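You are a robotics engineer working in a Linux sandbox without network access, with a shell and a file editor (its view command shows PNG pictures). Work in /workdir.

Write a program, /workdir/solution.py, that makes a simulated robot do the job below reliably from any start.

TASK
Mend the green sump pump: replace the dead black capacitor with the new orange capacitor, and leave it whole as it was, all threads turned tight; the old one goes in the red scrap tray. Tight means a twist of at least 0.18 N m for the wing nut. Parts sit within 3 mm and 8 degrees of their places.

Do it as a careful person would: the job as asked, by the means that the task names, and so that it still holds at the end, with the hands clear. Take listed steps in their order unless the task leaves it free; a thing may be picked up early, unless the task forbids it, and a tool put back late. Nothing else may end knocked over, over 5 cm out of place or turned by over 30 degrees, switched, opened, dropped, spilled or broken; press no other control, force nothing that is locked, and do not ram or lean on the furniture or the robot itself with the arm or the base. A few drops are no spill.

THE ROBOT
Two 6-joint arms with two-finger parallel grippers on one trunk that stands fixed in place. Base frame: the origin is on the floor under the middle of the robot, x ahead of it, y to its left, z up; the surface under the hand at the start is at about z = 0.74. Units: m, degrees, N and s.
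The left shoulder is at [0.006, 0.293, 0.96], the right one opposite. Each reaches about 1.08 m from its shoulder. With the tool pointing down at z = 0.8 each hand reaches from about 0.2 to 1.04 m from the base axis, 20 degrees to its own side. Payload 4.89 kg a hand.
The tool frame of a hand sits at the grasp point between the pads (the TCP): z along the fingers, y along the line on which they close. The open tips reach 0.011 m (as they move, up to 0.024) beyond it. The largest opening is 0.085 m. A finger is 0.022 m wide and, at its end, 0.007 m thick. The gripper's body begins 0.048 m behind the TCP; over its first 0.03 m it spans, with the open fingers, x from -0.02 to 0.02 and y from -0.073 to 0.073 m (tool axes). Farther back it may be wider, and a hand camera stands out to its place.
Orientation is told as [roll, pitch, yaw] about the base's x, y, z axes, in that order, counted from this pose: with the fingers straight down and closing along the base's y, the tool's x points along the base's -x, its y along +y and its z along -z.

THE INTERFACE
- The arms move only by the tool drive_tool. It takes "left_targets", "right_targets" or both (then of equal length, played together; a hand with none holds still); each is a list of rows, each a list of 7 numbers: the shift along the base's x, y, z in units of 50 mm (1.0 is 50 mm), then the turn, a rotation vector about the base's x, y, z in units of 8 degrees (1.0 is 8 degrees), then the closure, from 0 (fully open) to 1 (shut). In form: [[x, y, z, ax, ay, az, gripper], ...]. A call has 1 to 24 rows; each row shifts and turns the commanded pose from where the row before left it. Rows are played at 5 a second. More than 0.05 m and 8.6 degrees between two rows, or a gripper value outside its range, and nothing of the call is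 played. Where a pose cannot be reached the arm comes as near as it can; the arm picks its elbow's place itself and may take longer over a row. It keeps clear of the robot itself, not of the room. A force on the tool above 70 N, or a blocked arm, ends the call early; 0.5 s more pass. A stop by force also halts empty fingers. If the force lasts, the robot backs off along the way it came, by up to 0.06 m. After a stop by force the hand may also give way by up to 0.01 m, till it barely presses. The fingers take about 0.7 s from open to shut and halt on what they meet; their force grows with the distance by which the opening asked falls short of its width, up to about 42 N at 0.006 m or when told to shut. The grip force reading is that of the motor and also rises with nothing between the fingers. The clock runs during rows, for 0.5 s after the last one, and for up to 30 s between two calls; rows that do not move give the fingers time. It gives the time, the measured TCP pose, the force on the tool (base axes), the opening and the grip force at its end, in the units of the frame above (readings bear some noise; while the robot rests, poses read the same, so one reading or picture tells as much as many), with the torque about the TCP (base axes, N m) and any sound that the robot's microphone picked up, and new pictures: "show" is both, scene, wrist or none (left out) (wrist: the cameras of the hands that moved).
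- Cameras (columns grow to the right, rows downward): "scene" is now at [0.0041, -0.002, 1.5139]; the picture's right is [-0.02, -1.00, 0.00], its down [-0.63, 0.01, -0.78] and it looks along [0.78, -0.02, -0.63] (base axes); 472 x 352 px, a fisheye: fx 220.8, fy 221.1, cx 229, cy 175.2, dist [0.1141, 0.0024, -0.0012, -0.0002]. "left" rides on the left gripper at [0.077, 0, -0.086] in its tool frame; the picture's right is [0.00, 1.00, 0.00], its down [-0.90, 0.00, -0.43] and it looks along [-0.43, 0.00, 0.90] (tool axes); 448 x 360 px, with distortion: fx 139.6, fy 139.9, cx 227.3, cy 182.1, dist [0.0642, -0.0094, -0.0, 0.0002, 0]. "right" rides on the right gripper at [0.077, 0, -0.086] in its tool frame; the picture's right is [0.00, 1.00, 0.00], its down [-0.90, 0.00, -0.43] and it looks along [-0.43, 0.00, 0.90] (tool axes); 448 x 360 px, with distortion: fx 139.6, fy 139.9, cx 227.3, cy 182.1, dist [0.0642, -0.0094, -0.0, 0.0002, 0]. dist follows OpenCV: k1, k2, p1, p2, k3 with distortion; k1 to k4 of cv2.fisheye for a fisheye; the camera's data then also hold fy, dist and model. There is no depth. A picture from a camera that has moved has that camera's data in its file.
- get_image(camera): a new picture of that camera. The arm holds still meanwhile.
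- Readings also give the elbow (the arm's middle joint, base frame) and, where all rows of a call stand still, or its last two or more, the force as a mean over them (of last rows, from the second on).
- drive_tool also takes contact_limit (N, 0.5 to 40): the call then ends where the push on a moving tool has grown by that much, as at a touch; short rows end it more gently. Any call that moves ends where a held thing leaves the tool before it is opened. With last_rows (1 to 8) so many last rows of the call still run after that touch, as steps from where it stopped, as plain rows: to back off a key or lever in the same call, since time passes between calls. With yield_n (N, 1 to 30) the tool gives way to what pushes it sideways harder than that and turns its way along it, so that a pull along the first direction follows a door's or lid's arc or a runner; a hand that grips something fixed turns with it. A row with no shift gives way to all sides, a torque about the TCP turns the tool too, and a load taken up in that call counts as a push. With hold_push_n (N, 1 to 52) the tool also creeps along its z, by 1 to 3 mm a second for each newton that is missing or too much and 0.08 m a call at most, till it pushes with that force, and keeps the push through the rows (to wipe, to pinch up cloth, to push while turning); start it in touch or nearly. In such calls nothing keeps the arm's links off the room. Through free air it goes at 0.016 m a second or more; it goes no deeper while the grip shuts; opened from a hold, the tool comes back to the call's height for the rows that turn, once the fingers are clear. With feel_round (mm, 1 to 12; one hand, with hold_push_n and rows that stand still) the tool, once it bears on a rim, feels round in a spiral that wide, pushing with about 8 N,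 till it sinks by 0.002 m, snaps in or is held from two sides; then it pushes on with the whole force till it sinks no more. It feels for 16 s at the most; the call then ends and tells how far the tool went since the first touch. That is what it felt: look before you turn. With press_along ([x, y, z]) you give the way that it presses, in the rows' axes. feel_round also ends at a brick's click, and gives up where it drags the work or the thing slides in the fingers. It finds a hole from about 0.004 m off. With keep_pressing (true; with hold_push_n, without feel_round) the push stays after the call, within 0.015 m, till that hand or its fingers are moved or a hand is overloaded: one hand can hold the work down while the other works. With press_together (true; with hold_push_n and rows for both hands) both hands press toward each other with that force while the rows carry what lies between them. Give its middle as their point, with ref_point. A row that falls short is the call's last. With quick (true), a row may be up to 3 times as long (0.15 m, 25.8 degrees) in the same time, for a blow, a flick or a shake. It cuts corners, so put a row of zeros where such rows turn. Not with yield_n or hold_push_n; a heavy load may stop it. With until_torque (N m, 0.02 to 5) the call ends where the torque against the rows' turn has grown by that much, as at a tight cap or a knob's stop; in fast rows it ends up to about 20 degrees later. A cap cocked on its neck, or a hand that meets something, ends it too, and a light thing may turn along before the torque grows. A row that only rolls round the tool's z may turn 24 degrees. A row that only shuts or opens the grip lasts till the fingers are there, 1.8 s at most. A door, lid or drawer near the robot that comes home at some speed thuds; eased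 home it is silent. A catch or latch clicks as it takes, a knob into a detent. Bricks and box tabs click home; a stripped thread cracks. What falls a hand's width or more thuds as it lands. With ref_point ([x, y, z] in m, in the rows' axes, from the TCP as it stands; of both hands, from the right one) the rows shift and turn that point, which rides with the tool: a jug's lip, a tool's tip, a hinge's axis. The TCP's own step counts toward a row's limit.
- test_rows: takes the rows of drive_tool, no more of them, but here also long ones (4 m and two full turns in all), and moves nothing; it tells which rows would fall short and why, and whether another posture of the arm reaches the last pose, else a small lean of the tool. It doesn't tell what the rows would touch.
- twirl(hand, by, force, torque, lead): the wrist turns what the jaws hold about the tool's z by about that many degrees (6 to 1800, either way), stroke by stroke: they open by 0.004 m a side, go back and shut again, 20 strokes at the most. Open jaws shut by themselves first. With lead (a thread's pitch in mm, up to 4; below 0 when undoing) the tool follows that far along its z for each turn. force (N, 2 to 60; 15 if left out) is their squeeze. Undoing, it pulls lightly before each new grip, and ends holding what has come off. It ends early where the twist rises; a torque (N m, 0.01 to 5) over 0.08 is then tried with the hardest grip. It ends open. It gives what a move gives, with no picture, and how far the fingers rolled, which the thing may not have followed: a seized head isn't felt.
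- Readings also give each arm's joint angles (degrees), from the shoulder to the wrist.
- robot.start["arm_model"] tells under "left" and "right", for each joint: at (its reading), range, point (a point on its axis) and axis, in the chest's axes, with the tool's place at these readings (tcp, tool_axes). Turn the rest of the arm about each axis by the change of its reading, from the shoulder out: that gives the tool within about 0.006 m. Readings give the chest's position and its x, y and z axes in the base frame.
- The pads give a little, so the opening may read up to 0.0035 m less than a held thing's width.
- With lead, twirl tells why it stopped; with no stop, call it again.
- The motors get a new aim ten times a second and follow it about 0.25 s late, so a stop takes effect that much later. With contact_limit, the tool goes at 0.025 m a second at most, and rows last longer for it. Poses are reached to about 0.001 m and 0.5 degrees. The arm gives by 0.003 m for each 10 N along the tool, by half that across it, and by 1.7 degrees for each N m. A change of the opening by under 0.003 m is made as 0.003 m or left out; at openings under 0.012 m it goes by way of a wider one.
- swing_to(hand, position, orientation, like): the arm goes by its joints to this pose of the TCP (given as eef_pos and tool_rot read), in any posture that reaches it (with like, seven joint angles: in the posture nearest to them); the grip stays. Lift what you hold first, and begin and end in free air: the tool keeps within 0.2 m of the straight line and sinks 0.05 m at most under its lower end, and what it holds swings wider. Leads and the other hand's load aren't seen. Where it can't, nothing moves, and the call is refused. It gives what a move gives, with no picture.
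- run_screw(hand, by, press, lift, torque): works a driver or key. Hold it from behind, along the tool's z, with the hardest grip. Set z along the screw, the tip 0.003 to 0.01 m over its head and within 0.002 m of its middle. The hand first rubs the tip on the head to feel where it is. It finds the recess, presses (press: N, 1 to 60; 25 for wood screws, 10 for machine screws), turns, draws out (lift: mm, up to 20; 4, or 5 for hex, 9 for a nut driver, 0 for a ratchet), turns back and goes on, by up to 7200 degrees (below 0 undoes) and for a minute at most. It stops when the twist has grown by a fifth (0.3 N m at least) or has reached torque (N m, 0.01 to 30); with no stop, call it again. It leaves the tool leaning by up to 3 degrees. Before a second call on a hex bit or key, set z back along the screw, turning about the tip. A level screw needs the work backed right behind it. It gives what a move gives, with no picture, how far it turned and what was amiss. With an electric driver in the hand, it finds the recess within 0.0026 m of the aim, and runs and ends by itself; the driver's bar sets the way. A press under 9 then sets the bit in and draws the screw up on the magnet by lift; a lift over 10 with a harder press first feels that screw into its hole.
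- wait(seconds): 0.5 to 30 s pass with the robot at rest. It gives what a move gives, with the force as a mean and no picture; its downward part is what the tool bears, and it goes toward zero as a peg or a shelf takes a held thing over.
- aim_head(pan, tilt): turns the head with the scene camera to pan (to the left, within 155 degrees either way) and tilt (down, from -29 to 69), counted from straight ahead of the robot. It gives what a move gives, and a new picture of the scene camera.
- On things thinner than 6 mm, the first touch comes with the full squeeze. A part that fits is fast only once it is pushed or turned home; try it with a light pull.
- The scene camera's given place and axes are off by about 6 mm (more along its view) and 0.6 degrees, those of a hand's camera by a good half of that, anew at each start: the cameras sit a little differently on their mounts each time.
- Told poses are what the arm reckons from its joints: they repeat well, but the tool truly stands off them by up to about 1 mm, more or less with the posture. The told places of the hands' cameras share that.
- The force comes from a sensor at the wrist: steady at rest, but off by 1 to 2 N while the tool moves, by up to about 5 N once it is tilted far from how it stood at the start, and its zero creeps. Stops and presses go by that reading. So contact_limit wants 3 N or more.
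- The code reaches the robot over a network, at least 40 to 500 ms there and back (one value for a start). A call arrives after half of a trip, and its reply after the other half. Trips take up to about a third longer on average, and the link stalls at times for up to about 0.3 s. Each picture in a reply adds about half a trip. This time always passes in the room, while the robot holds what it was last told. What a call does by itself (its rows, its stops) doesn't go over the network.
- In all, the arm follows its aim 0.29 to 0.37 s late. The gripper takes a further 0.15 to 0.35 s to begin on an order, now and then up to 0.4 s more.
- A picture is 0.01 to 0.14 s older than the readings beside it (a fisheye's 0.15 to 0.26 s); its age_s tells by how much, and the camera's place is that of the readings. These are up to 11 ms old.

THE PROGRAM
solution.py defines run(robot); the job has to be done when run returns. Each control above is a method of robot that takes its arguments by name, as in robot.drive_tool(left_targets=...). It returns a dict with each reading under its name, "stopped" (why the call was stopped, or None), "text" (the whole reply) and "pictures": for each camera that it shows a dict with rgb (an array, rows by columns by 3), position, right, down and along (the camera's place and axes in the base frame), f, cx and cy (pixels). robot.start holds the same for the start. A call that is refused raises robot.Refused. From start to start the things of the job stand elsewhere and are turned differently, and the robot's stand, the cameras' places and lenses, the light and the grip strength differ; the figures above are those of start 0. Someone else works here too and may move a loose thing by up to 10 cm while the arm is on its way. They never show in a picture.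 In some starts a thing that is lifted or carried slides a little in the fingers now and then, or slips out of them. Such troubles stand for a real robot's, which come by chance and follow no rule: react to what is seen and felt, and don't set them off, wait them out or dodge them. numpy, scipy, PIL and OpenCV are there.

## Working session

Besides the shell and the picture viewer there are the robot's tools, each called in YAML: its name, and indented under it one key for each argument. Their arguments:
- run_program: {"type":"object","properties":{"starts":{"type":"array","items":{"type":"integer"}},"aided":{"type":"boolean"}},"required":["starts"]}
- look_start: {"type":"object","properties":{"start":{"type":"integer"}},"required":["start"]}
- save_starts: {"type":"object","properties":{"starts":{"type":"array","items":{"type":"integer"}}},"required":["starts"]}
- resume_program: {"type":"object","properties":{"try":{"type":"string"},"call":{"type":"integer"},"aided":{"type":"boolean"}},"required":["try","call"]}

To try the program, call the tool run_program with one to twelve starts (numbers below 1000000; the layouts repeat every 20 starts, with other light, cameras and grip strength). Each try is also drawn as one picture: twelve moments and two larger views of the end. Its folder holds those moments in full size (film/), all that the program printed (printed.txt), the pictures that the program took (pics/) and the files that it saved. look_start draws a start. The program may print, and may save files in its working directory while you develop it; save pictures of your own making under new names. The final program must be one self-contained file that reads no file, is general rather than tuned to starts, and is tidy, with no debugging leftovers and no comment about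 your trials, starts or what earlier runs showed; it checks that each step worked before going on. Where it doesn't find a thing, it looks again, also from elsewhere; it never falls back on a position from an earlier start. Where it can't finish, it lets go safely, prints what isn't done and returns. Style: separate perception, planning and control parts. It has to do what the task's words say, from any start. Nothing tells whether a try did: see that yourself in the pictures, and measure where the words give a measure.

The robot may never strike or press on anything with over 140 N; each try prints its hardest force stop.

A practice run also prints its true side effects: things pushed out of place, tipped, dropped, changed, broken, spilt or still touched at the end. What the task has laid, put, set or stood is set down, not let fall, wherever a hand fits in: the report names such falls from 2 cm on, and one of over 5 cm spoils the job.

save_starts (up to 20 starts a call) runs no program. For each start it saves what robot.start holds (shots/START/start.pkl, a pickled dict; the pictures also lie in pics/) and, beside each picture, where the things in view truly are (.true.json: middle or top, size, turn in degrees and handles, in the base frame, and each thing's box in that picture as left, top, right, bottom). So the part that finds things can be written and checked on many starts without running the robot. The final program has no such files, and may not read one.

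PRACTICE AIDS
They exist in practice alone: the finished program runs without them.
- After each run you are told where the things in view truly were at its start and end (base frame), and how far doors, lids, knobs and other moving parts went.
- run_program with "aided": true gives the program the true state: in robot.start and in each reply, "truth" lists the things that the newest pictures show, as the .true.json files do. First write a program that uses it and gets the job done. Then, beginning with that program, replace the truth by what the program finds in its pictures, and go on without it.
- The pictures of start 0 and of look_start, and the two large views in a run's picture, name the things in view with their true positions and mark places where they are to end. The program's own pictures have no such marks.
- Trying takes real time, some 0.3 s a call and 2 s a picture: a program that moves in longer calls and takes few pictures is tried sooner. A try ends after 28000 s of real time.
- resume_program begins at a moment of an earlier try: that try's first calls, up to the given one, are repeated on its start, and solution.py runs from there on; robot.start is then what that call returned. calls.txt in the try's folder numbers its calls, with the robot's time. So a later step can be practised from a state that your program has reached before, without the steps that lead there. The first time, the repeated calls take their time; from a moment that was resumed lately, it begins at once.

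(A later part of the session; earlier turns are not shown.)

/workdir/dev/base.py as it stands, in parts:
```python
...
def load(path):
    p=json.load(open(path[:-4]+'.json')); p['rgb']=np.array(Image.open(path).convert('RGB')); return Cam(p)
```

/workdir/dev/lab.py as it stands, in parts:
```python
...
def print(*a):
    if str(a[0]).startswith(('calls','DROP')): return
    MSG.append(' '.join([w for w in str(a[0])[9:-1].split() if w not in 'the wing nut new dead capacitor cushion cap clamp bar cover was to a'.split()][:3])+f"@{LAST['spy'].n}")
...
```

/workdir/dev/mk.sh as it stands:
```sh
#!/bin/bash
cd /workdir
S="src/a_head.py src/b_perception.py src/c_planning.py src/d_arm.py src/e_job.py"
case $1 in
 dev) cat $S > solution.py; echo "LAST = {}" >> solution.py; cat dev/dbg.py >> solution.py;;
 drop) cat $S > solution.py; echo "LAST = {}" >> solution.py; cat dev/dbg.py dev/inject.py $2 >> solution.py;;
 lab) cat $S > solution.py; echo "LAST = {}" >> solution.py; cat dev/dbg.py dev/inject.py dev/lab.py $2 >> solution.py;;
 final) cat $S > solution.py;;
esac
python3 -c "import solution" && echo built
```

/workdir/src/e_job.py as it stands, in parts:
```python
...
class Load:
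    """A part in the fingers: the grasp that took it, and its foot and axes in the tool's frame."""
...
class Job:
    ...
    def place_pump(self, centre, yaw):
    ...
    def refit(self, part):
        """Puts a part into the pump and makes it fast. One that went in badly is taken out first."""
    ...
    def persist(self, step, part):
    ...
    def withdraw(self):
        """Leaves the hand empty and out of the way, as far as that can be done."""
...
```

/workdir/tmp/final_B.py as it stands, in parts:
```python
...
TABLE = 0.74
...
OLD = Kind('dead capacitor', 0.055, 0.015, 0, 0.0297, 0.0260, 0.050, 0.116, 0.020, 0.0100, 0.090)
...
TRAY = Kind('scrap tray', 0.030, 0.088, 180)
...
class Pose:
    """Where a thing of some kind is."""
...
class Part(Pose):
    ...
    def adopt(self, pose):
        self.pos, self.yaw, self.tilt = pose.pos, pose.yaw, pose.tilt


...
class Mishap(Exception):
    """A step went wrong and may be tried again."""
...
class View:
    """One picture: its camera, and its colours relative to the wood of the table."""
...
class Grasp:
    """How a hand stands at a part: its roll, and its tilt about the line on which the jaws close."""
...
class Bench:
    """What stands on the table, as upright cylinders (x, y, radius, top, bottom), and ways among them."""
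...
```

run_program:
  starts: [250,251,252,253,254,255,256,257,258,259]

```text
start 250: the program ran to its end; ended at 1202 s after 421 calls; force stops 0; side effects: none; picture: runs/063_start250/film.png
truly, at the start (base frame, m): new orange capacitor middle [0.832, -0.022, 0.767], turned 156.0 degrees; sump pump cover middle [0.657, -0.03, 0.918], turned -90.0 degrees; wing nut middle [0.713, -0.03, 0.93], turned -90.0 degrees; wing nut middle [0.611, 0.029, 0.93], turned -90.0 degrees; wing nut middle [0.611, -0.089, 0.93], turned -90.0 degrees; red scrap tray top [0.686, 0.174, 0.744], turned -66.0 degrees; green sump pump middle [0.653, -0.042, 0.836], turned -90.0 degrees
truly, at the end (base frame, m): sump pump cover middle [0.657, -0.03, 0.918], turned -90.0 degrees; wing nut middle [0.611, 0.029, 0.93], turned 4.0 degrees; wing nut middle [0.6, -0.094, 0.746], turned -153.0 degrees; dead black capacitor middle [0.685, 0.174, 0.771], turned -39.0 degrees; red scrap tray top [0.686, 0.174, 0.744], turned -66.0 degrees
Wing nut 1 is tight at 0.39 N m.
Wing nut 2 is tight at 0.45 N m.
Trouble: the wing nut left the fingers.
Trouble: the fingers met something above the wing nut.
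Trouble: the fingers met something above the wing nut.
Stopped: the wing nut was not found.
Not done: fit and tighten wing nut 3; check that the dead capacitor is in the tray.

start 251: the program ran to its end; ended at 990 s after 359 calls; force stops 0; side effects: none; picture: runs/063_start251/film.png
truly, at the start (base frame, m): new orange capacitor middle [0.739, -0.133, 0.767], turned -141.0 degrees; sump pump cover middle [0.657, 0.02, 0.918], turned -90.0 degrees; wing nut middle [0.713, 0.02, 0.93], turned -90.0 degrees; wing nut middle [0.611, 0.079, 0.93], turned -90.0 degrees; wing nut middle [0.611, -0.039, 0.93], turned -90.0 degrees; red scrap tray top [0.732, 0.256, 0.744], turned -119.0 degrees
truly, at the end (base frame, m): sump pump cover middle [0.657, 0.02, 0.918], turned -90.0 degrees; wing nut middle [0.611, 0.079, 0.93], turned 23.0 degrees; wing nut middle [0.611, -0.039, 0.93], turned -88.0 degrees; dead black capacitor middle [0.734, 0.255, 0.771], turned -135.0 degrees; red scrap tray top [0.732, 0.256, 0.744], turned -119.0 degrees
Wing nut 1 is tight at 0.56 N m.
Wing nut 2 is tight at 0.32 N m.
Wing nut 3 is tight at 0.41 N m.
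The pump is mended.

start 252: the program ran to its end; ended at 1035 s after 388 calls; force stops 0; side effects: none; picture: runs/063_start252/film.png
truly, at the start (base frame, m): new orange capacitor middle [0.864, -0.07, 0.767], turned 19.0 degrees; sump pump cover middle [0.707, -0.08, 0.918], turned -90.0 degrees; wing nut middle [0.763, -0.08, 0.93], turned -90.0 degrees; wing nut middle [0.661, -0.021, 0.93], turned -90.0 degrees; wing nut middle [0.661, -0.139, 0.93], turned -90.0 degrees; red scrap tray top [0.61, 0.089, 0.744], turned -89.0 degrees; casing tube middle [0.705, 0.33, 0.809], turned -90.0 degrees
truly, at the end (base frame, m): sump pump cover middle [0.708, -0.08, 0.918], turned -90.0 degrees; dead black capacitor middle [0.611, 0.089, 0.771], turned -90.0 degrees; red scrap tray top [0.61, 0.089, 0.744], turned -89.0 degrees
Trouble: the cover left the fingers.
Wing nut 1 is tight at 0.40 N m.
Wing nut 2 is tight at 0.47 N m.
Wing nut 3 is tight at 0.37 N m.
The pump is mended.

start 253: the program ran to its end; ended at 1026 s after 393 calls; force stops 0; side effects: none; picture: runs/063_start253/film.png
truly, at the start (base frame, m): new orange capacitor middle [0.828, -0.053, 0.767], turned 32.0 degrees; sump pump cover middle [0.707, -0.13, 0.918], turned -90.0 degrees; wing nut middle [0.763, -0.13, 0.93], turned -90.0 degrees; wing nut middle [0.661, -0.071, 0.93], turned -90.0 degrees; wing nut middle [0.661, -0.189, 0.93], turned -90.0 degrees; red scrap tray top [0.593, 0.101, 0.744], turned -110.0 degrees; casing tube middle [0.705, 0.28, 0.809], turned -90.0 degrees; red scrap tray middle [0.593, 0.101, 0.755], turned -110.0 degrees
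truly, at the end (base frame, m): sump pump cover middle [0.708, -0.131, 0.918], turned -90.0 degrees; dead black capacitor middle [0.594, 0.101, 0.771], turned -90.0 degrees; red scrap tray top [0.593, 0.101, 0.744], turned -110.0 degrees
Trouble: the cover left the fingers.
Wing nut 1 is tight at 0.40 N m.
Wing nut 2 is tight at 0.38 N m.
Wing nut 3 is tight at 0.39 N m.
The pump is mended.

start 254: the program ran to its end; ended at 1069 s after 365 calls; force stops 0; side effects: none; picture: runs/063_start254/film.png
truly, at the start (base frame, m): new orange capacitor middle [0.651, -0.226, 0.767], turned 28.0 degrees; sump pump cover middle [0.757, -0.03, 0.918], turned -90.0 degrees; wing nut middle [0.813, -0.03, 0.93], turned -90.0 degrees; wing nut middle [0.711, 0.029, 0.93], turned -90.0 degrees; wing nut middle [0.711, -0.089, 0.93], turned -90.0 degrees; red scrap tray top [0.618, 0.179, 0.744], turned -80.0 degrees; red scrap tray middle [0.618, 0.179, 0.755], turned -80.0 degrees; green sump pump middle [0.753, -0.042, 0.836], turned -90.0 degrees
truly, at the end (base frame, m): sump pump cover middle [0.756, -0.031, 0.918], turned -90.0 degrees; dead black capacitor middle [0.618, 0.18, 0.771], turned -90.0 degrees; red scrap tray top [0.618, 0.179, 0.744], turned -80.0 degrees
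Wing nut 1 is tight at 0.54 N m.
Wing nut 2 is tight at 0.39 N m.
Wing nut 3 is tight at 0.32 N m.
The pump is mended.

start 255: the program ran to its end; ended at 1030 s after 371 calls; force stops 0; side effects: none; picture: runs/063_start255/film.png
truly, at the start (base frame, m): new orange capacitor middle [0.594, -0.104, 0.767], turned -101.0 degrees; sump pump cover middle [0.707, 0.02, 0.918], turned -90.0 degrees; wing nut middle [0.661, 0.079, 0.93], turned -90.0 degrees; wing nut middle [0.661, -0.039, 0.93], turned -90.0 degrees; red scrap tray top [0.575, 0.202, 0.744], turned -96.0 degrees
truly, at the end (base frame, m): sump pump cover middle [0.707, 0.02, 0.918], turned -90.0 degrees; wing nut middle [0.661, 0.079, 0.93], turned 9.0 degrees; dead black capacitor middle [0.575, 0.202, 0.771], turned -90.0 degrees; red scrap tray top [0.576, 0.202, 0.744], turned -96.0 degrees
Wing nut 1 is tight at 0.42 N m.
Wing nut 2 is tight at 0.40 N m.
Wing nut 3 is tight at 0.38 N m.
The pump is mended.

start 256: the program ran to its end; ended at 1245 s after 461 calls; force stops 0; side effects: none; picture: runs/063_start256/film.png
truly, at the start (base frame, m): new orange capacitor middle [0.648, -0.127, 0.767], turned 95.0 degrees; sump pump cover middle [0.757, 0.02, 0.918], turned -90.0 degrees; wing nut middle [0.813, 0.02, 0.93], turned -90.0 degrees; wing nut middle [0.711, 0.079, 0.93], turned -90.0 degrees; red scrap tray top [0.652, 0.214, 0.744], turned -83.0 degrees
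truly, at the end (base frame, m): sump pump cover middle [0.758, 0.019, 0.918], turned -90.0 degrees; wing nut middle [0.711, 0.079, 0.93], turned 10.0 degrees; dead black capacitor middle [0.651, 0.214, 0.771], turned -90.0 degrees; red scrap tray top [0.652, 0.214, 0.744], turned -83.0 degrees
Trouble: the new capacitor left the fingers.
Trouble: the wing nut left the fingers.
Wing nut 1 is tight at 0.35 N m.
Wing nut 2 is tight at 0.44 N m.
Wing nut 3 is tight at 0.44 N m.
The pump is mended.

start 257: the program ran to its end; ended at 1058 s after 363 calls; force stops 0; side effects: none; picture: runs/063_start257/film.png
truly, at the start (base frame, m): new orange capacitor middle [0.799, 0.149, 0.767], turned -161.0 degrees; sump pump cover middle [0.757, 0.02, 0.918], turned -90.0 degrees; wing nut middle [0.813, 0.02, 0.93], turned -90.0 degrees; wing nut middle [0.711, -0.039, 0.93], turned -90.0 degrees; red scrap tray top [0.747, 0.266, 0.744], turned -120.0 degrees
truly, at the end (base frame, m): sump pump cover middle [0.757, 0.019, 0.918], turned -90.0 degrees; dead black capacitor middle [0.747, 0.266, 0.771], turned -135.0 degrees; red scrap tray top [0.747, 0.266, 0.744], turned -120.0 degrees
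Wing nut 1 is tight at 0.41 N m.
Wing nut 2 is tight at 0.39 N m.
Wing nut 3 is tight at 0.43 N m.
The pump is mended.

start 258: the program ran to its end; ended at 1114 s after 410 calls; force stops 0; side effects: none; picture: runs/063_start258/film.png
truly, at the start (base frame, m): new orange capacitor middle [0.63, -0.112, 0.767], turned 58.0 degrees; sump pump cover middle [0.757, -0.03, 0.918], turned -90.0 degrees; wing nut middle [0.813, -0.03, 0.93], turned -90.0 degrees; wing nut middle [0.711, 0.029, 0.93], turned -90.0 degrees; wing nut middle [0.711, -0.089, 0.93], turned -90.0 degrees; red scrap tray top [0.8, 0.155, 0.744], turned -66.0 degrees; casing tube middle [0.755, 0.38, 0.809], turned -90.0 degrees
truly, at the end (base frame, m): sump pump cover middle [0.757, -0.029, 0.918], turned -90.0 degrees; dead black capacitor middle [0.804, 0.155, 0.771], turned -170.0 degrees; red scrap tray top [0.8, 0.155, 0.744], turned -66.0 degrees
Trouble: the wing nut left the fingers.
Wing nut 1 is tight at 0.45 N m.
Wing nut 2 is tight at 0.59 N m.
Wing nut 3 is tight at 0.47 N m.
The pump is mended.

start 259: the program ran to its end; ended at 957 s after 359 calls; force stops 0; side effects: none; picture: runs/063_start259/film.png
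truly, at the start (base frame, m): new orange capacitor middle [0.492, -0.009, 0.767], turned 99.0 degrees; sump pump cover middle [0.607, -0.08, 0.918], turned -90.0 degrees; wing nut middle [0.663, -0.08, 0.93], turned -90.0 degrees; wing nut middle [0.561, -0.021, 0.93], turned -90.0 degrees; wing nut middle [0.561, -0.139, 0.93], turned -90.0 degrees; red scrap tray top [0.517, 0.131, 0.744], turned -87.0 degrees; green sump pump middle [0.603, -0.092, 0.836], turned -90.0 degrees
truly, at the end (base frame, m): sump pump cover middle [0.607, -0.08, 0.918], turned -90.0 degrees; wing nut middle [0.561, -0.021, 0.93], turned 13.0 degrees; wing nut middle [0.561, -0.139, 0.93], turned -79.0 degrees; dead black capacitor middle [0.518, 0.131, 0.771], turned -90.0 degrees; red scrap tray top [0.517, 0.131, 0.744], turned -87.0 degrees; casing tube middle [0.605, 0.33, 0.809], turned -90.0 degrees
Wing nut 1 is tight at 0.42 N m.
Wing nut 2 is tight at 0.41 N m.
Wing nut 3 is tight at 0.34 N m.
The pump is mended.
```

```bash
cd /workdir; d=runs/063_start250; python3 - <<'E'
import glob,json,os,numpy as np,cv2
d='/workdir/runs/063_start250'
js=sorted(glob.glob(d+'/pics/*.json'))
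js=[f for f in js if int(os.path.basename(f)[:3])>=385]
T=[]
for f in js:
    x=json.load(open(f)); im=cv2.imread(f[:-5]+'.png')
    p=np.array([0.6,-0.094,0.746])-np.array(x['position'])
    l=np.array([p@np.array(x[k]) for k in ('right','down','along')])
    r2=(l[0]**2+l[1]**2)/l[2]**2; k=1+x['dist'][0]*r2+x['dist'][1]*r2*r2
    u,v=x['cx']+x['f']*l[0]/l[2]*k,x['cy']+x['fy']*l[1]/l[2]*k
    t=cv2.resize(cv2.getRectSubPix(im,(110,110),(float(u),float(v))),(220,220),interpolation=cv2.INTER_CUBIC)
    cv2.circle(t,(110,110),22,(255,0,255),1)
    cv2.putText(t,os.path.basename(f)[:5]+' '+str(np.round(x['position'],2)),(2,12),0,0.38,(0,255,255),1)
    T.append(t)
print(len(T))
while len(T)%7: T.append(np.zeros_like(T[0]))
cv2.imwrite('/workdir/tmp/f250.png',np.vstack([np.hstack(T[i:i+7]) for i in range(0,len(T),7)]))
E
tail -65 $d/calls.txt | awk '{printf "%s:%s%s ",$1,$2,($4=="get_image"?"i":"")}'
```

```text
33
357:1009.0 358:1009.3i 359:1023.2 360:1032.6 361:1032.8i 362:1042.4 363:1044.5 364:1046.3 365:1048.2 366:1053.9 367:1054.2i 368:1057.8 369:1058.0i 370:1061.2 371:1061.4i 372:1065.7 373:1066.0i 374:1070.8 375:1071.0i 376:1076.1 377:1076.3i 378:1081.3 379:1081.6i 380:1086.5 381:1086.7i 382:1090.1 383:1090.4i 384:1104.0 385:1113.2 386:1113.4i 387:1123.1 388:1125.0 389:1126.8 390:1128.7 391:1133.8 392:1134.1i 393:1137.9 394:1138.2i 395:1141.3 396:1141.6i 397:1145.8 398:1146.1i 399:1150.9 400:1151.2i 401:1156.0 402:1156.2i 403:1161.4 404:1161.7i 405:1166.7 406:1167.0i 407:1170.5 408:1170.7i 409:1174.4 410:1174.7i 411:1178.4 412:1178.7i 413:1183.3 414:1183.5i 415:1188.0 416:1188.2i 417:1193.6 418:1193.8i 419:1195.9 420:1197.8 421:1202.2 
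```

View /workdir/tmp/f250.png

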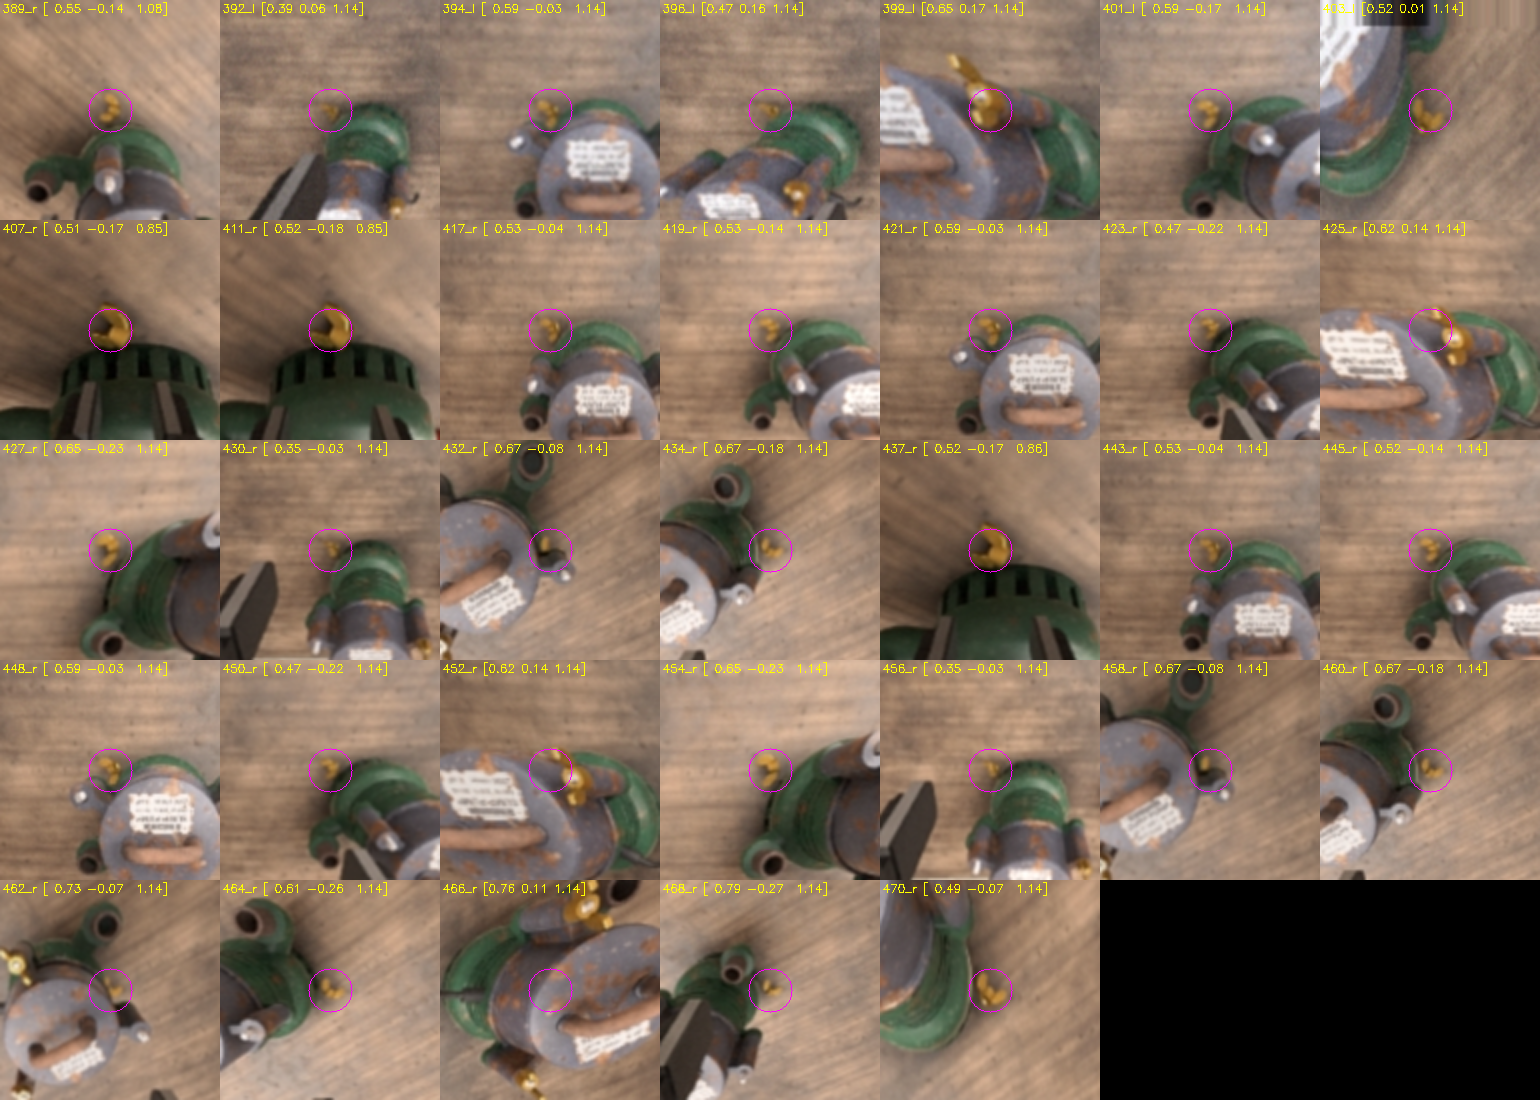

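```bash
cd /workdir; cat dev/dbg.py; echo ------; cat dev/inject.py; echo ------; cat dev/lab.py; ls dev; dev/mk.sh dev
```

```text
# ---------------- dev-only logging wrapper
import inspect, pickle, traceback, time
class Spy:
    def __init__(s, robot):
        s._r=robot; s.start=robot.start; s.Refused=robot.Refused; s.log=[]; s.n=0
        LAST['truth']=robot.start.get('truth',[])
    def __getattr__(s, name):
        f=getattr(s._r,name)
        def call(**kw):
            tags=[]; fr=inspect.currentframe().f_back; part=None
            while fr and fr.f_code.co_name not in ('run','_run'):
                tags.append(fr.f_code.co_name); p=fr.f_locals.get('part') or fr.f_locals.get('nut') or fr.f_locals.get('old')
                if part is None and isinstance(p,Part): part=(p.kind.name,None if p.pos is None else p.pos.copy(),p.yaw,p.fitted,p.tilt)
                fr=fr.f_back
            s.n+=1
            res=f(**kw)
            LAST['truth']=res.get('truth',[])
            e={k:v for k,v in res.items() if k!='pictures'}
            e['pics']={c:{k:v for k,v in p.items() if k!='rgb'} for c,p in (res.get('pictures') or {}).items()}
            e.update(n=s.n,fn=name,kw=kw,tags=tags[::-1],part=part)
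            job=LAST.get('job')
            if job and job.load: e['load']=(job.load.part.kind.name,job.load.offset.copy())
            s.log.append(e)
            return res
        return call
_print=print
def print(*a): _print(*a, f"[n{LAST['spy'].n}]" if 'spy' in LAST else '')
_run=run
_init=Job.__init__
def _spy_init(self,robot):
    _init(self,robot); LAST['job']=self
Job.__init__=_spy_init
def run(robot):
    spy=LAST['spy']=Spy(robot); t0=time.process_time()
    try: _run(spy)
    except Exception: _print(traceback.format_exc(limit=-3)[-700:])
    finally:
        pickle.dump(spy.log,open('log.pkl','wb'))
        print('calls',spy.n,'t',max(e.get('t',0) for e in spy.log),'cpu',round(time.process_time()-t0,1))
------


# ---------------- dev-only: practice drops, to exercise the recovery
import zlib
def truth_of(part, truth):
    key={'wing nut':'wing nut','cover':'cover','clamp bar':'bar','cushion cap':'cushion','dead capacitor':'black','new capacitor':'orange'}[part.kind.name]
    return [t for t in truth if key in t['name']]
class Dropper:
    def __init__(s, robot, wanted):
        s._r=robot; s.start=robot.start; s.Refused=robot.Refused
        s.rng=np.random.default_rng(zlib.crc32(np.asarray(robot.start['pictures']['scene']['rgb']).tobytes())+CONFIG.get('seed',0))
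        s.wanted=wanted; s.load=None; s.left=None; s.count={}
    def __getattr__(s, name): return getattr(s._r,name)
    def drive_tool(s, **kw):
        job=LAST['job']; load=job.load
        key=[k for k in kw if k.endswith('_targets')][0]; rows=kw[key]
        tags=[]; fr=inspect.currentframe().f_back
        while fr: tags.append(fr.f_code.co_name); fr=fr.f_back
        if load is not s.load:
            s.load=load; s.left=None
            if load:
                k=s.count[load.part]=s.count.get(load.part,0)+1
                if s.wanted(s,job,load.part,k,tags): s.left=int(s.rng.integers(*CONFIG.get('rows',(0,16))))
        if load and s.left is not None and 'carry' in tags:
            moving=[i for i,r in enumerate(rows) if np.abs(r[:6]).max()>0.01]
            if s.left<len(moving) or len(rows)<24:
                k=moving[s.left%len(moving)]; s.left=None
                g=1-min(0.085,load.part.kind.width+0.014)/0.085
                rows=[r if i<k else r[:6]+[g] for i,r in enumerate((rows+[[0]*6+[g]]*4)[:min(24,k+4)])]
                res=s._r.drive_tool(**{key:rows})
                res=s._r.drive_tool(**{key:[[0]*6+[kw[key][0][6]]]*2})
                res['stopped']='stopped in row 1: the held thing left the tool'
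                print('DROP',load.part.kind.name)
                return res
            s.left-=len(moving)
        return s._r.drive_tool(**kw)
------
# recovery lab: drop one kind of part again and again on its real way, and fetch it back each time
def near_truth(part,point):
    c=[t for t in truth_of(part,LAST['truth']) if 'centre' in t and not (part.kind is NUT and t['centre'][2]>0.925 and t['tilt']<3 and part.pos[2]<0.9)]
    return min(c,key=lambda t:np.linalg.norm(np.array(t['centre'])-point)) if c else None
def lab(robot):
    job=Job(robot); rng=np.random.default_rng(zlib.crc32(np.asarray(robot.start['pictures']['scene']['rgb']).tobytes())+CONFIG['seed'])
    job.persist(job.survey,None); b=job.bench; dropper=LAST['dropper']
    name=CONFIG['kinds'][LAST['k']%len(CONFIG['kinds'])]
    part={'nut':job.nuts[int(rng.integers(3))],'new':job.new,'cap':job.cap,'bar':job.bar,'old':job.old,'cover':job.cover}[name]
    for p in [part] if name=='nut' else job.parts[:{'new':6,'cover':4,'bar':5,'cap':6,'old':6}[name]]: job.persist(job.remove,p)
    if name in ('new',): job.persist(job.scrap,job.old)
    R={}
    def pick(part):
        if part.kind is OLD:
            R['r']=job.fetch(part,lambda:first(b.plan_transfer(s,part,b.floor(job.tray.pos),up_to(6 if part.fitted else 24)) for s in ([job.main] if part.fitted else ARM_AXIS)),nearest_side(job.tray.pos))
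        else:
            job.remove(part)
            R['r']=job.fetch(part,lambda:None if part.tilt else b.plan_transfer(job.main,part,part.home,up_to(18 if part.kind is NUT else 6)),job.main)
        job.lift()
    job.persist(pick,part)
    for trial in range(CONFIG['n']):
        route=R['r']; k=int(rng.integers(0,1000))
        try:
            if CONFIG.get('seat'):
                job.carry(route,part.kind.entry+rng.uniform(0.002,0.016)); dropper.armed=1; job.expect_free(job.arm.to(job.arm.aim+UP*0.002).pause().play())
            elif CONFIG.get('close'):
                job.travel(at_height(b.centre+rng.uniform(0.062,0.085)*unit(rng.uniform(60,300))+0.6*part.kind.radius*0,TABLE+0.225+np.linalg.norm(job.load.offset)),job.arm.yaw); dropper.armed=1; job.expect_free(job.arm.to(job.arm.aim+UP*0.002).pause().play())
            elif part.kind is OLD:
                job.travel(at_height(b.centre+rng.uniform(0.02,0.12)*unit(bearing(job.tray.pos-b.centre)),TABLE+0.26),job.arm.yaw); dropper.armed=1; job.carry(route,0.09)
            elif part.kind is not NEW and rng.random()<0.5:
                job.carry(route,part.kind.entry+0.016); dropper.armed=k
                job.carry(b.plan_set_down(part,route.put,b.parking_places(part,{job.main})),0.03)
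            else:
                dropper.armed=k; job.carry(route,part.kind.entry+0.016)
        except Mishap: pass
        dropper.armed=None
        n0=LAST['spy'].n; state=[]
        def step(part):
            if not state: state.append(1); raise Mishap('lab')
            if len(state)==1:
                t=near_truth(part,part.middle)
                state.append(f"{name} n{n0} "+(f"{np.round((np.array(t['centre'])-b.centre)*100).astype(int).tolist()} t{t['tilt']:.0f} e{np.linalg.norm(t['centre']-part.middle)*1000:.0f}".replace(', ',',') if t else '?')+f" b{part.tilt} m{LAST.get('merit',0):.2f}"); LAST['merit']=0
            pick(part)
        del MSG[:]
        try: job.persist(step,part); res='ok'
        except Failure as f: res=f'FAIL {f}'
        t=near_truth(part,job.arm.pos)
        _print(state[1] if len(state)>1 else f'{name} n{n0}',res,f"+{LAST['spy'].n-n0}",f"t{t['tilt']:.0f}" if t and t['tilt']>4 else '','|'.join(MSG[1:]))
        if res!='ok': break
    job.withdraw()
MSG=[]
def print(*a):
    if str(a[0]).startswith(('calls','DROP')): return
    MSG.append(' '.join([w for w in str(a[0])[9:-1].split() if w not in 'the wing nut new dead capacitor cushion cap clamp bar cover was to a'.split()][:3])+f"@{LAST['spy'].n}")
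class Armed:
    def __init__(s, robot): s._r=robot; s.start=robot.start; s.Refused=robot.Refused; s.armed=None
    def __getattr__(s, name): return getattr(s._r,name)
    def drive_tool(s, **kw):
        if s.armed is None: return s._r.drive_tool(**kw)
        job=LAST['job']; key=[k for k in kw if k.endswith('_targets')][0]; rows=kw[key]
        moving=[i for i,r in enumerate(rows) if np.abs(r[:6]).max()>0.01] or [0]
        if len(rows)==24 and s.armed%5==0: s.armed=s.armed//5*5+1; return s._r.drive_tool(**kw)
        k=moving[s.armed//5%len(moving)]; s.armed=None
        g=1-min(0.085,job.load.part.kind.width+0.014)/0.085
        rows=[r if i<k else r[:6]+[g] for i,r in enumerate((rows+[[0]*6+[g]]*4)[:min(24,k+4)])]
        s._r.drive_tool(**{key:rows})
        res=s._r.drive_tool(**{key:[[0]*6+[kw[key][0][6]]]*2})
        res['stopped']='stopped in row 1: the held thing left the tool'
        return res
_run=lab
_bp=best_pair
def best_pair(seen):
    r=_bp(seen)
    if inspect.currentframe().f_back.f_code.co_name=='search': LAST['merit']=r[0]
    return r
_outer=run
def run(robot):
    LAST['dropper']=Armed(robot); LAST['k']=zlib.crc32(np.asarray(robot.start['pictures']['left']['rgb']).tobytes())
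    _outer(LAST['dropper'])

_drag=Job.drag
def drag(self,part,sides):
    MSG.append('DRAG@%d'%LAST['spy'].n) if MSG else None
    _drag(self,part,sides)
Job.drag=drag
acc.py
all2.sh
base.py
cover.py
crops.py
dbg.py
ds.py
e1.py
endcheck.py
fin.py
inject.py
lab.py
lab_bar.py
lab_cap.py
lab_close.py
lab_cn.py
lab_cover.py
lab_mix.py
lab_new.py
lab_nut.py
lab_old.py
lab_seat.py
labds.py
looks.py
mc.py
mcr.py
merits.py
mk.sh
mkx.sh
mont.py
off.py
one.py
p0.py
per.py
s176.py
s183.py
sagt.py
show.py
slides.py
srch.py
story.py
stub.py
sub.py
surv.py
t1.py
t10.py
t11.py
t12.py
t13.py
t14.py
t15.py
t16.py
t17.py
t18.py
t19.py
t2.py
t20.py
t3.py
t4.py
t5.py
t6.py
t7.py
t8.py
t9.py
t_carry.py
x_drag.py
x_nut.py
xl.py
built
```

run_program:
  starts: [250]
  aided: true

```text
start 250: the program ran to its end; ended at 1035 s after 366 calls; force stops 0; side effects: none; picture: runs/064_start250/film.png
truly, at the start (base frame, m): new orange capacitor middle [0.832, -0.022, 0.767], turned 156.0 degrees; sump pump cover middle [0.657, -0.03, 0.918], turned -90.0 degrees; wing nut middle [0.713, -0.03, 0.93], turned -90.0 degrees; wing nut middle [0.611, 0.029, 0.93], turned -90.0 degrees; wing nut middle [0.611, -0.089, 0.93], turned -90.0 degrees; red scrap tray top [0.686, 0.174, 0.744], turned -66.0 degrees; green sump pump middle [0.653, -0.042, 0.836], turned -90.0 degrees
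truly, at the end (base frame, m): sump pump cover middle [0.657, -0.031, 0.918], turned -90.0 degrees; wing nut middle [0.611, 0.029, 0.93], turned 26.0 degrees; wing nut middle [0.611, -0.089, 0.93], turned -74.0 degrees; dead black capacitor middle [0.685, 0.173, 0.771], turned -45.0 degrees; red scrap tray top [0.686, 0.174, 0.744], turned -66.0 degrees
Wing nut 1 is tight at 0.36 N m. [n283]
Wing nut 2 is tight at 0.31 N m. [n320]
Wing nut 3 is tight at 0.44 N m. [n357]
The pump is mended. [n366]
calls 366 t 1035.4 cpu 13.9 [n366]
```

```bash
cd /workdir; sed -n 325,358p runs/063_start250/calls.txt | awk '{printf "%s:%s%s ",$1,$2,($4=="get_image"?"i":"")}'; echo; cat dev/x_nut.py | head -60; cat dev/mkx.sh; cat dev/story.py; python3 dev/story.py 064_start250 1 3; python3 - <<'E'
import pickle,numpy as np
L=pickle.load(open('/workdir/runs/064_start250/log.pkl','rb'))
for e in L:
    if e['part'] and 'unscrew' in e['tags'] and e['fn']=='get_image': print(e['n'],e['part'])
E
```

```text
325:917.8 326:919.6 327:921.3 328:926.6 329:926.9i 330:930.0 331:930.2i 332:932.2 333:935.5 334:937.5 335:937.7i 336:940.2 337:943.7 338:945.6 339:947.5 340:951.1 341:951.3i 342:955.4 343:958.6 344:958.8i 345:962.1 346:962.4i 347:966.1 348:966.4i 349:970.4 350:970.7i 351:976.0 352:976.3i 353:982.0 354:982.2i 355:994.0 356:999.4 357:1009.0 358:1009.3i 
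def x(robot):
    job=Job(robot); arm=job.use('left') if False else job.arms['left']; job.arm=arm; job.main='left'
    job.bench=b=Bench(np.array([0.595,0.0195,TABLE]),job.parts,job.tray)
    job.place_pump(b.centre,0.0); nut=job.nuts[0]; nut.turns=6.0; nut.home=np.array([0.663,0.0195,0.926]); nut.pos=nut.home; nut.yaw=0
    g=b.pump_grasp('left',nut)
    def show(tag):
        t=min([t for t in LAST['truth'] if 'wing' in t['name'] and 'centre' in t],key=lambda t:np.linalg.norm(np.array(t['centre'])-nut.home),default=None)
        _print(tag,round(arm.yaw),'w',round(arm.width*1000,1),'tw',round(arm.twist,2),np.round(arm.force),np.round(np.array(t['centre'])*1000,1) if t else '',round(t['yaw']) if t else '')
    job.travel(g.over(nut),-90,g.lean,FORK_OPEN); job.lower(job.fork(nut,g,6),5.0); show('fork')
    s=job.stroke(arm.yaw+40,7.0,torque=0.1); show(f'ccw {s}')
    s=job.stroke(-90-60,14.0,torque=0.25); show(f'cw {s}')
    s=job.stroke(-90+12,14.0,torque=0.25); show(f'back {s}')
    s=job.stroke(-90+100,14.0,torque=0.25); show(f'on {s}')
    job.wind_back(arm.aim,0.0,g.lean,NUT.opening); show('open')
_run=x
#!/bin/bash
cd /workdir; cat src/a_head.py src/b_perception.py src/c_planning.py src/d_arm.py src/e_job.py > solution.py; echo "LAST = {}" >> solution.py; cat dev/dbg.py "$@" >> solution.py; python3 -c "import solution" && echo built
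"""compact story: one line per phase, with the belief and the truth of the part"""
import sys,pickle,numpy as np
KEY={'wing nut':'wing nut','cover':'cover','clamp bar':'clamp bar','cushion cap':'cushion','dead capacitor':'black','new capacitor':'orange','scrap tray':'tray'}
L=pickle.load(open(f'/workdir/runs/{sys.argv[1]}/log.pkl','rb')); a,b=int(sys.argv[2]),int(sys.argv[3])
SKIP={'play','<lambda>','persist','refit','fetch','first','<genexpr>','remove','look','drive_tool','call','travel','pause','expect_free'}
prev=None; truth={}
rows=[]
for e in L:
    for t in e.get('truth',[]):
        if 'centre' in t: truth.setdefault(t['name'],{})
    if not a<=e['n']<=b: continue
    tag='/'.join(t for t in e['tags'] if t not in SKIP)[-30:]
    h='left' if 'left_targets' in e['kw'] else 'right' if 'right_targets' in e['kw'] else None
    s=f"{e['n']} {tag}"
    if h:
        f=lambda k,d=0,m=1:' '.join(f'{x*m:.{d}f}' for x in e[h+'_'+k])
        s+=f" {h[0]}[{f('eef_pos',0,1000)}] r[{f('tool_rot')}] w{e[h+'_width']*1000:.1f}"
        if e['stopped']: s+=f" F[{f('ft_force')}] "+('touch' if 'as was asked' in e['stopped'] else e['stopped'][:70])
    if e['part'] and e['part'][1] is not None:
        n,p,yaw,fit,tilt=e['part']
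        s+=f" B({p[0]*1000:.0f} {p[1]*1000:.0f} {p[2]*1000:.0f} y{yaw:.0f} t{tilt})"
        c=[t for t in e.get('truth',[]) if KEY[n] in t['name'] and 'centre' in t]
        if c:
            t=min(c,key=lambda t:np.linalg.norm(np.array(t['centre'])-p)); q=np.array(t['centre'])*1000
            s+=f" T({q[0]:.0f} {q[1]:.0f} {q[2]:.0f} y{t['yaw']:.0f} t{t['tilt']:.0f})"
    if h or not rows or rows[-1][0]!=tag:
        if rows and rows[-1][0]==tag and not rows[-1][2]: rows.pop()
        rows.append((tag,s,bool(h and e['stopped'])))
for r in rows: print(r[1])
1 survey/use/rest l[360 310 1170] r[0 0 0] w85.1
2 survey/rest r[360 -310 1170] r[0 0 0] w85.1
3 survey/find_closed_pump
19 ('wing nut', array([ 0.71233483, -0.03091202,  0.92      ]), np.float64(0.0), True, 0)
50 ('wing nut', array([0.61061331, 0.02802167, 0.92      ]), np.float64(180.75), True, 0)
86 ('wing nut', array([ 0.6109967 , -0.08983295,  0.92      ]), np.float64(0.875), True, 0)
```

```bash
cd /workdir; cat > dev/x_res.py <<'E'
def x(robot):
    job=Job(robot); job.main='right'; job.arm=job.arms['right']
    job.bench=b=Bench(np.array([0.6446,-0.0309,TABLE]),job.parts,job.tray)
    job.place_pump(b.centre,0.0)
    job.tray.adopt(Pose(TRAY,np.array([0.686,0.174,TABLE]),24.0))
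    job.old.fitted=False; job.old.adopt(Pose(OLD,np.array([0.685,0.174,TABLE+0.004])))
    job.new.fitted=True; job.new.pos=job.new.home
    b.views=[View(robot.aim_head(pan=0,tilt=48)['pictures']['scene'])]
    nut=job.nuts[2]; nut.fitted=False; nut.turns=6.0; nut.pos=np.array([0.5,-0.1,TABLE])
    state=[]
    def step(part):
        if not state:
            state.append(1); job.load=Load(nut,Grasp('right',0),True,np.zeros(3),np.eye(3)); raise Mishap('resumed')
        job.refit(part)
    try: job.persist(step,nut)
    except Failure as f: print('FAIL',f)
    job.withdraw()
_run=x
E
dev/mkx.sh dev/x_res.py
```

```text
built
```

resume_program:
  try: "063_start250"
  call: 339
  aided: true

```text
start 250: the program ran to its end; ended at 1545 s after 198 calls; force stops 0; side effects: none; picture: runs/065_start250/film.png
truly, at the start (base frame, m): new orange capacitor middle [0.832, -0.022, 0.767], turned 156.0 degrees; sump pump cover middle [0.657, -0.03, 0.918], turned -90.0 degrees; wing nut middle [0.713, -0.03, 0.93], turned -90.0 degrees; wing nut middle [0.611, 0.029, 0.93], turned -90.0 degrees; wing nut middle [0.611, -0.089, 0.93], turned -90.0 degrees; red scrap tray top [0.686, 0.174, 0.744], turned -66.0 degrees; green sump pump middle [0.653, -0.042, 0.836], turned -90.0 degrees
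truly, at the end (base frame, m): sump pump cover middle [0.657, -0.03, 0.918], turned -90.0 degrees; wing nut middle [0.713, -0.03, 0.93], turned -169.0 degrees; wing nut middle [0.611, 0.029, 0.93], turned 4.0 degrees; wing nut middle [0.611, -0.089, 0.93], turned 120.0 degrees; dead black capacitor middle [0.685, 0.174, 0.771], turned -39.0 degrees; red scrap tray top [0.686, 0.174, 0.744], turned -66.0 degrees
Trouble: resumed. [n1]
Trouble: the wing nut is caught on something. [n34]
Trouble: the wing nut is caught on something. [n57]
Trouble: the wing nut found nothing to stand on. [n103]
Trouble: the wing nut found nothing to stand on. [n119]
Trouble: the wing nut found nothing to stand on. [n135]
Wing nut 3 is tight at 0.46 N m. [n193]
calls 198 t 1544.8 cpu 86.4 [n198]
```

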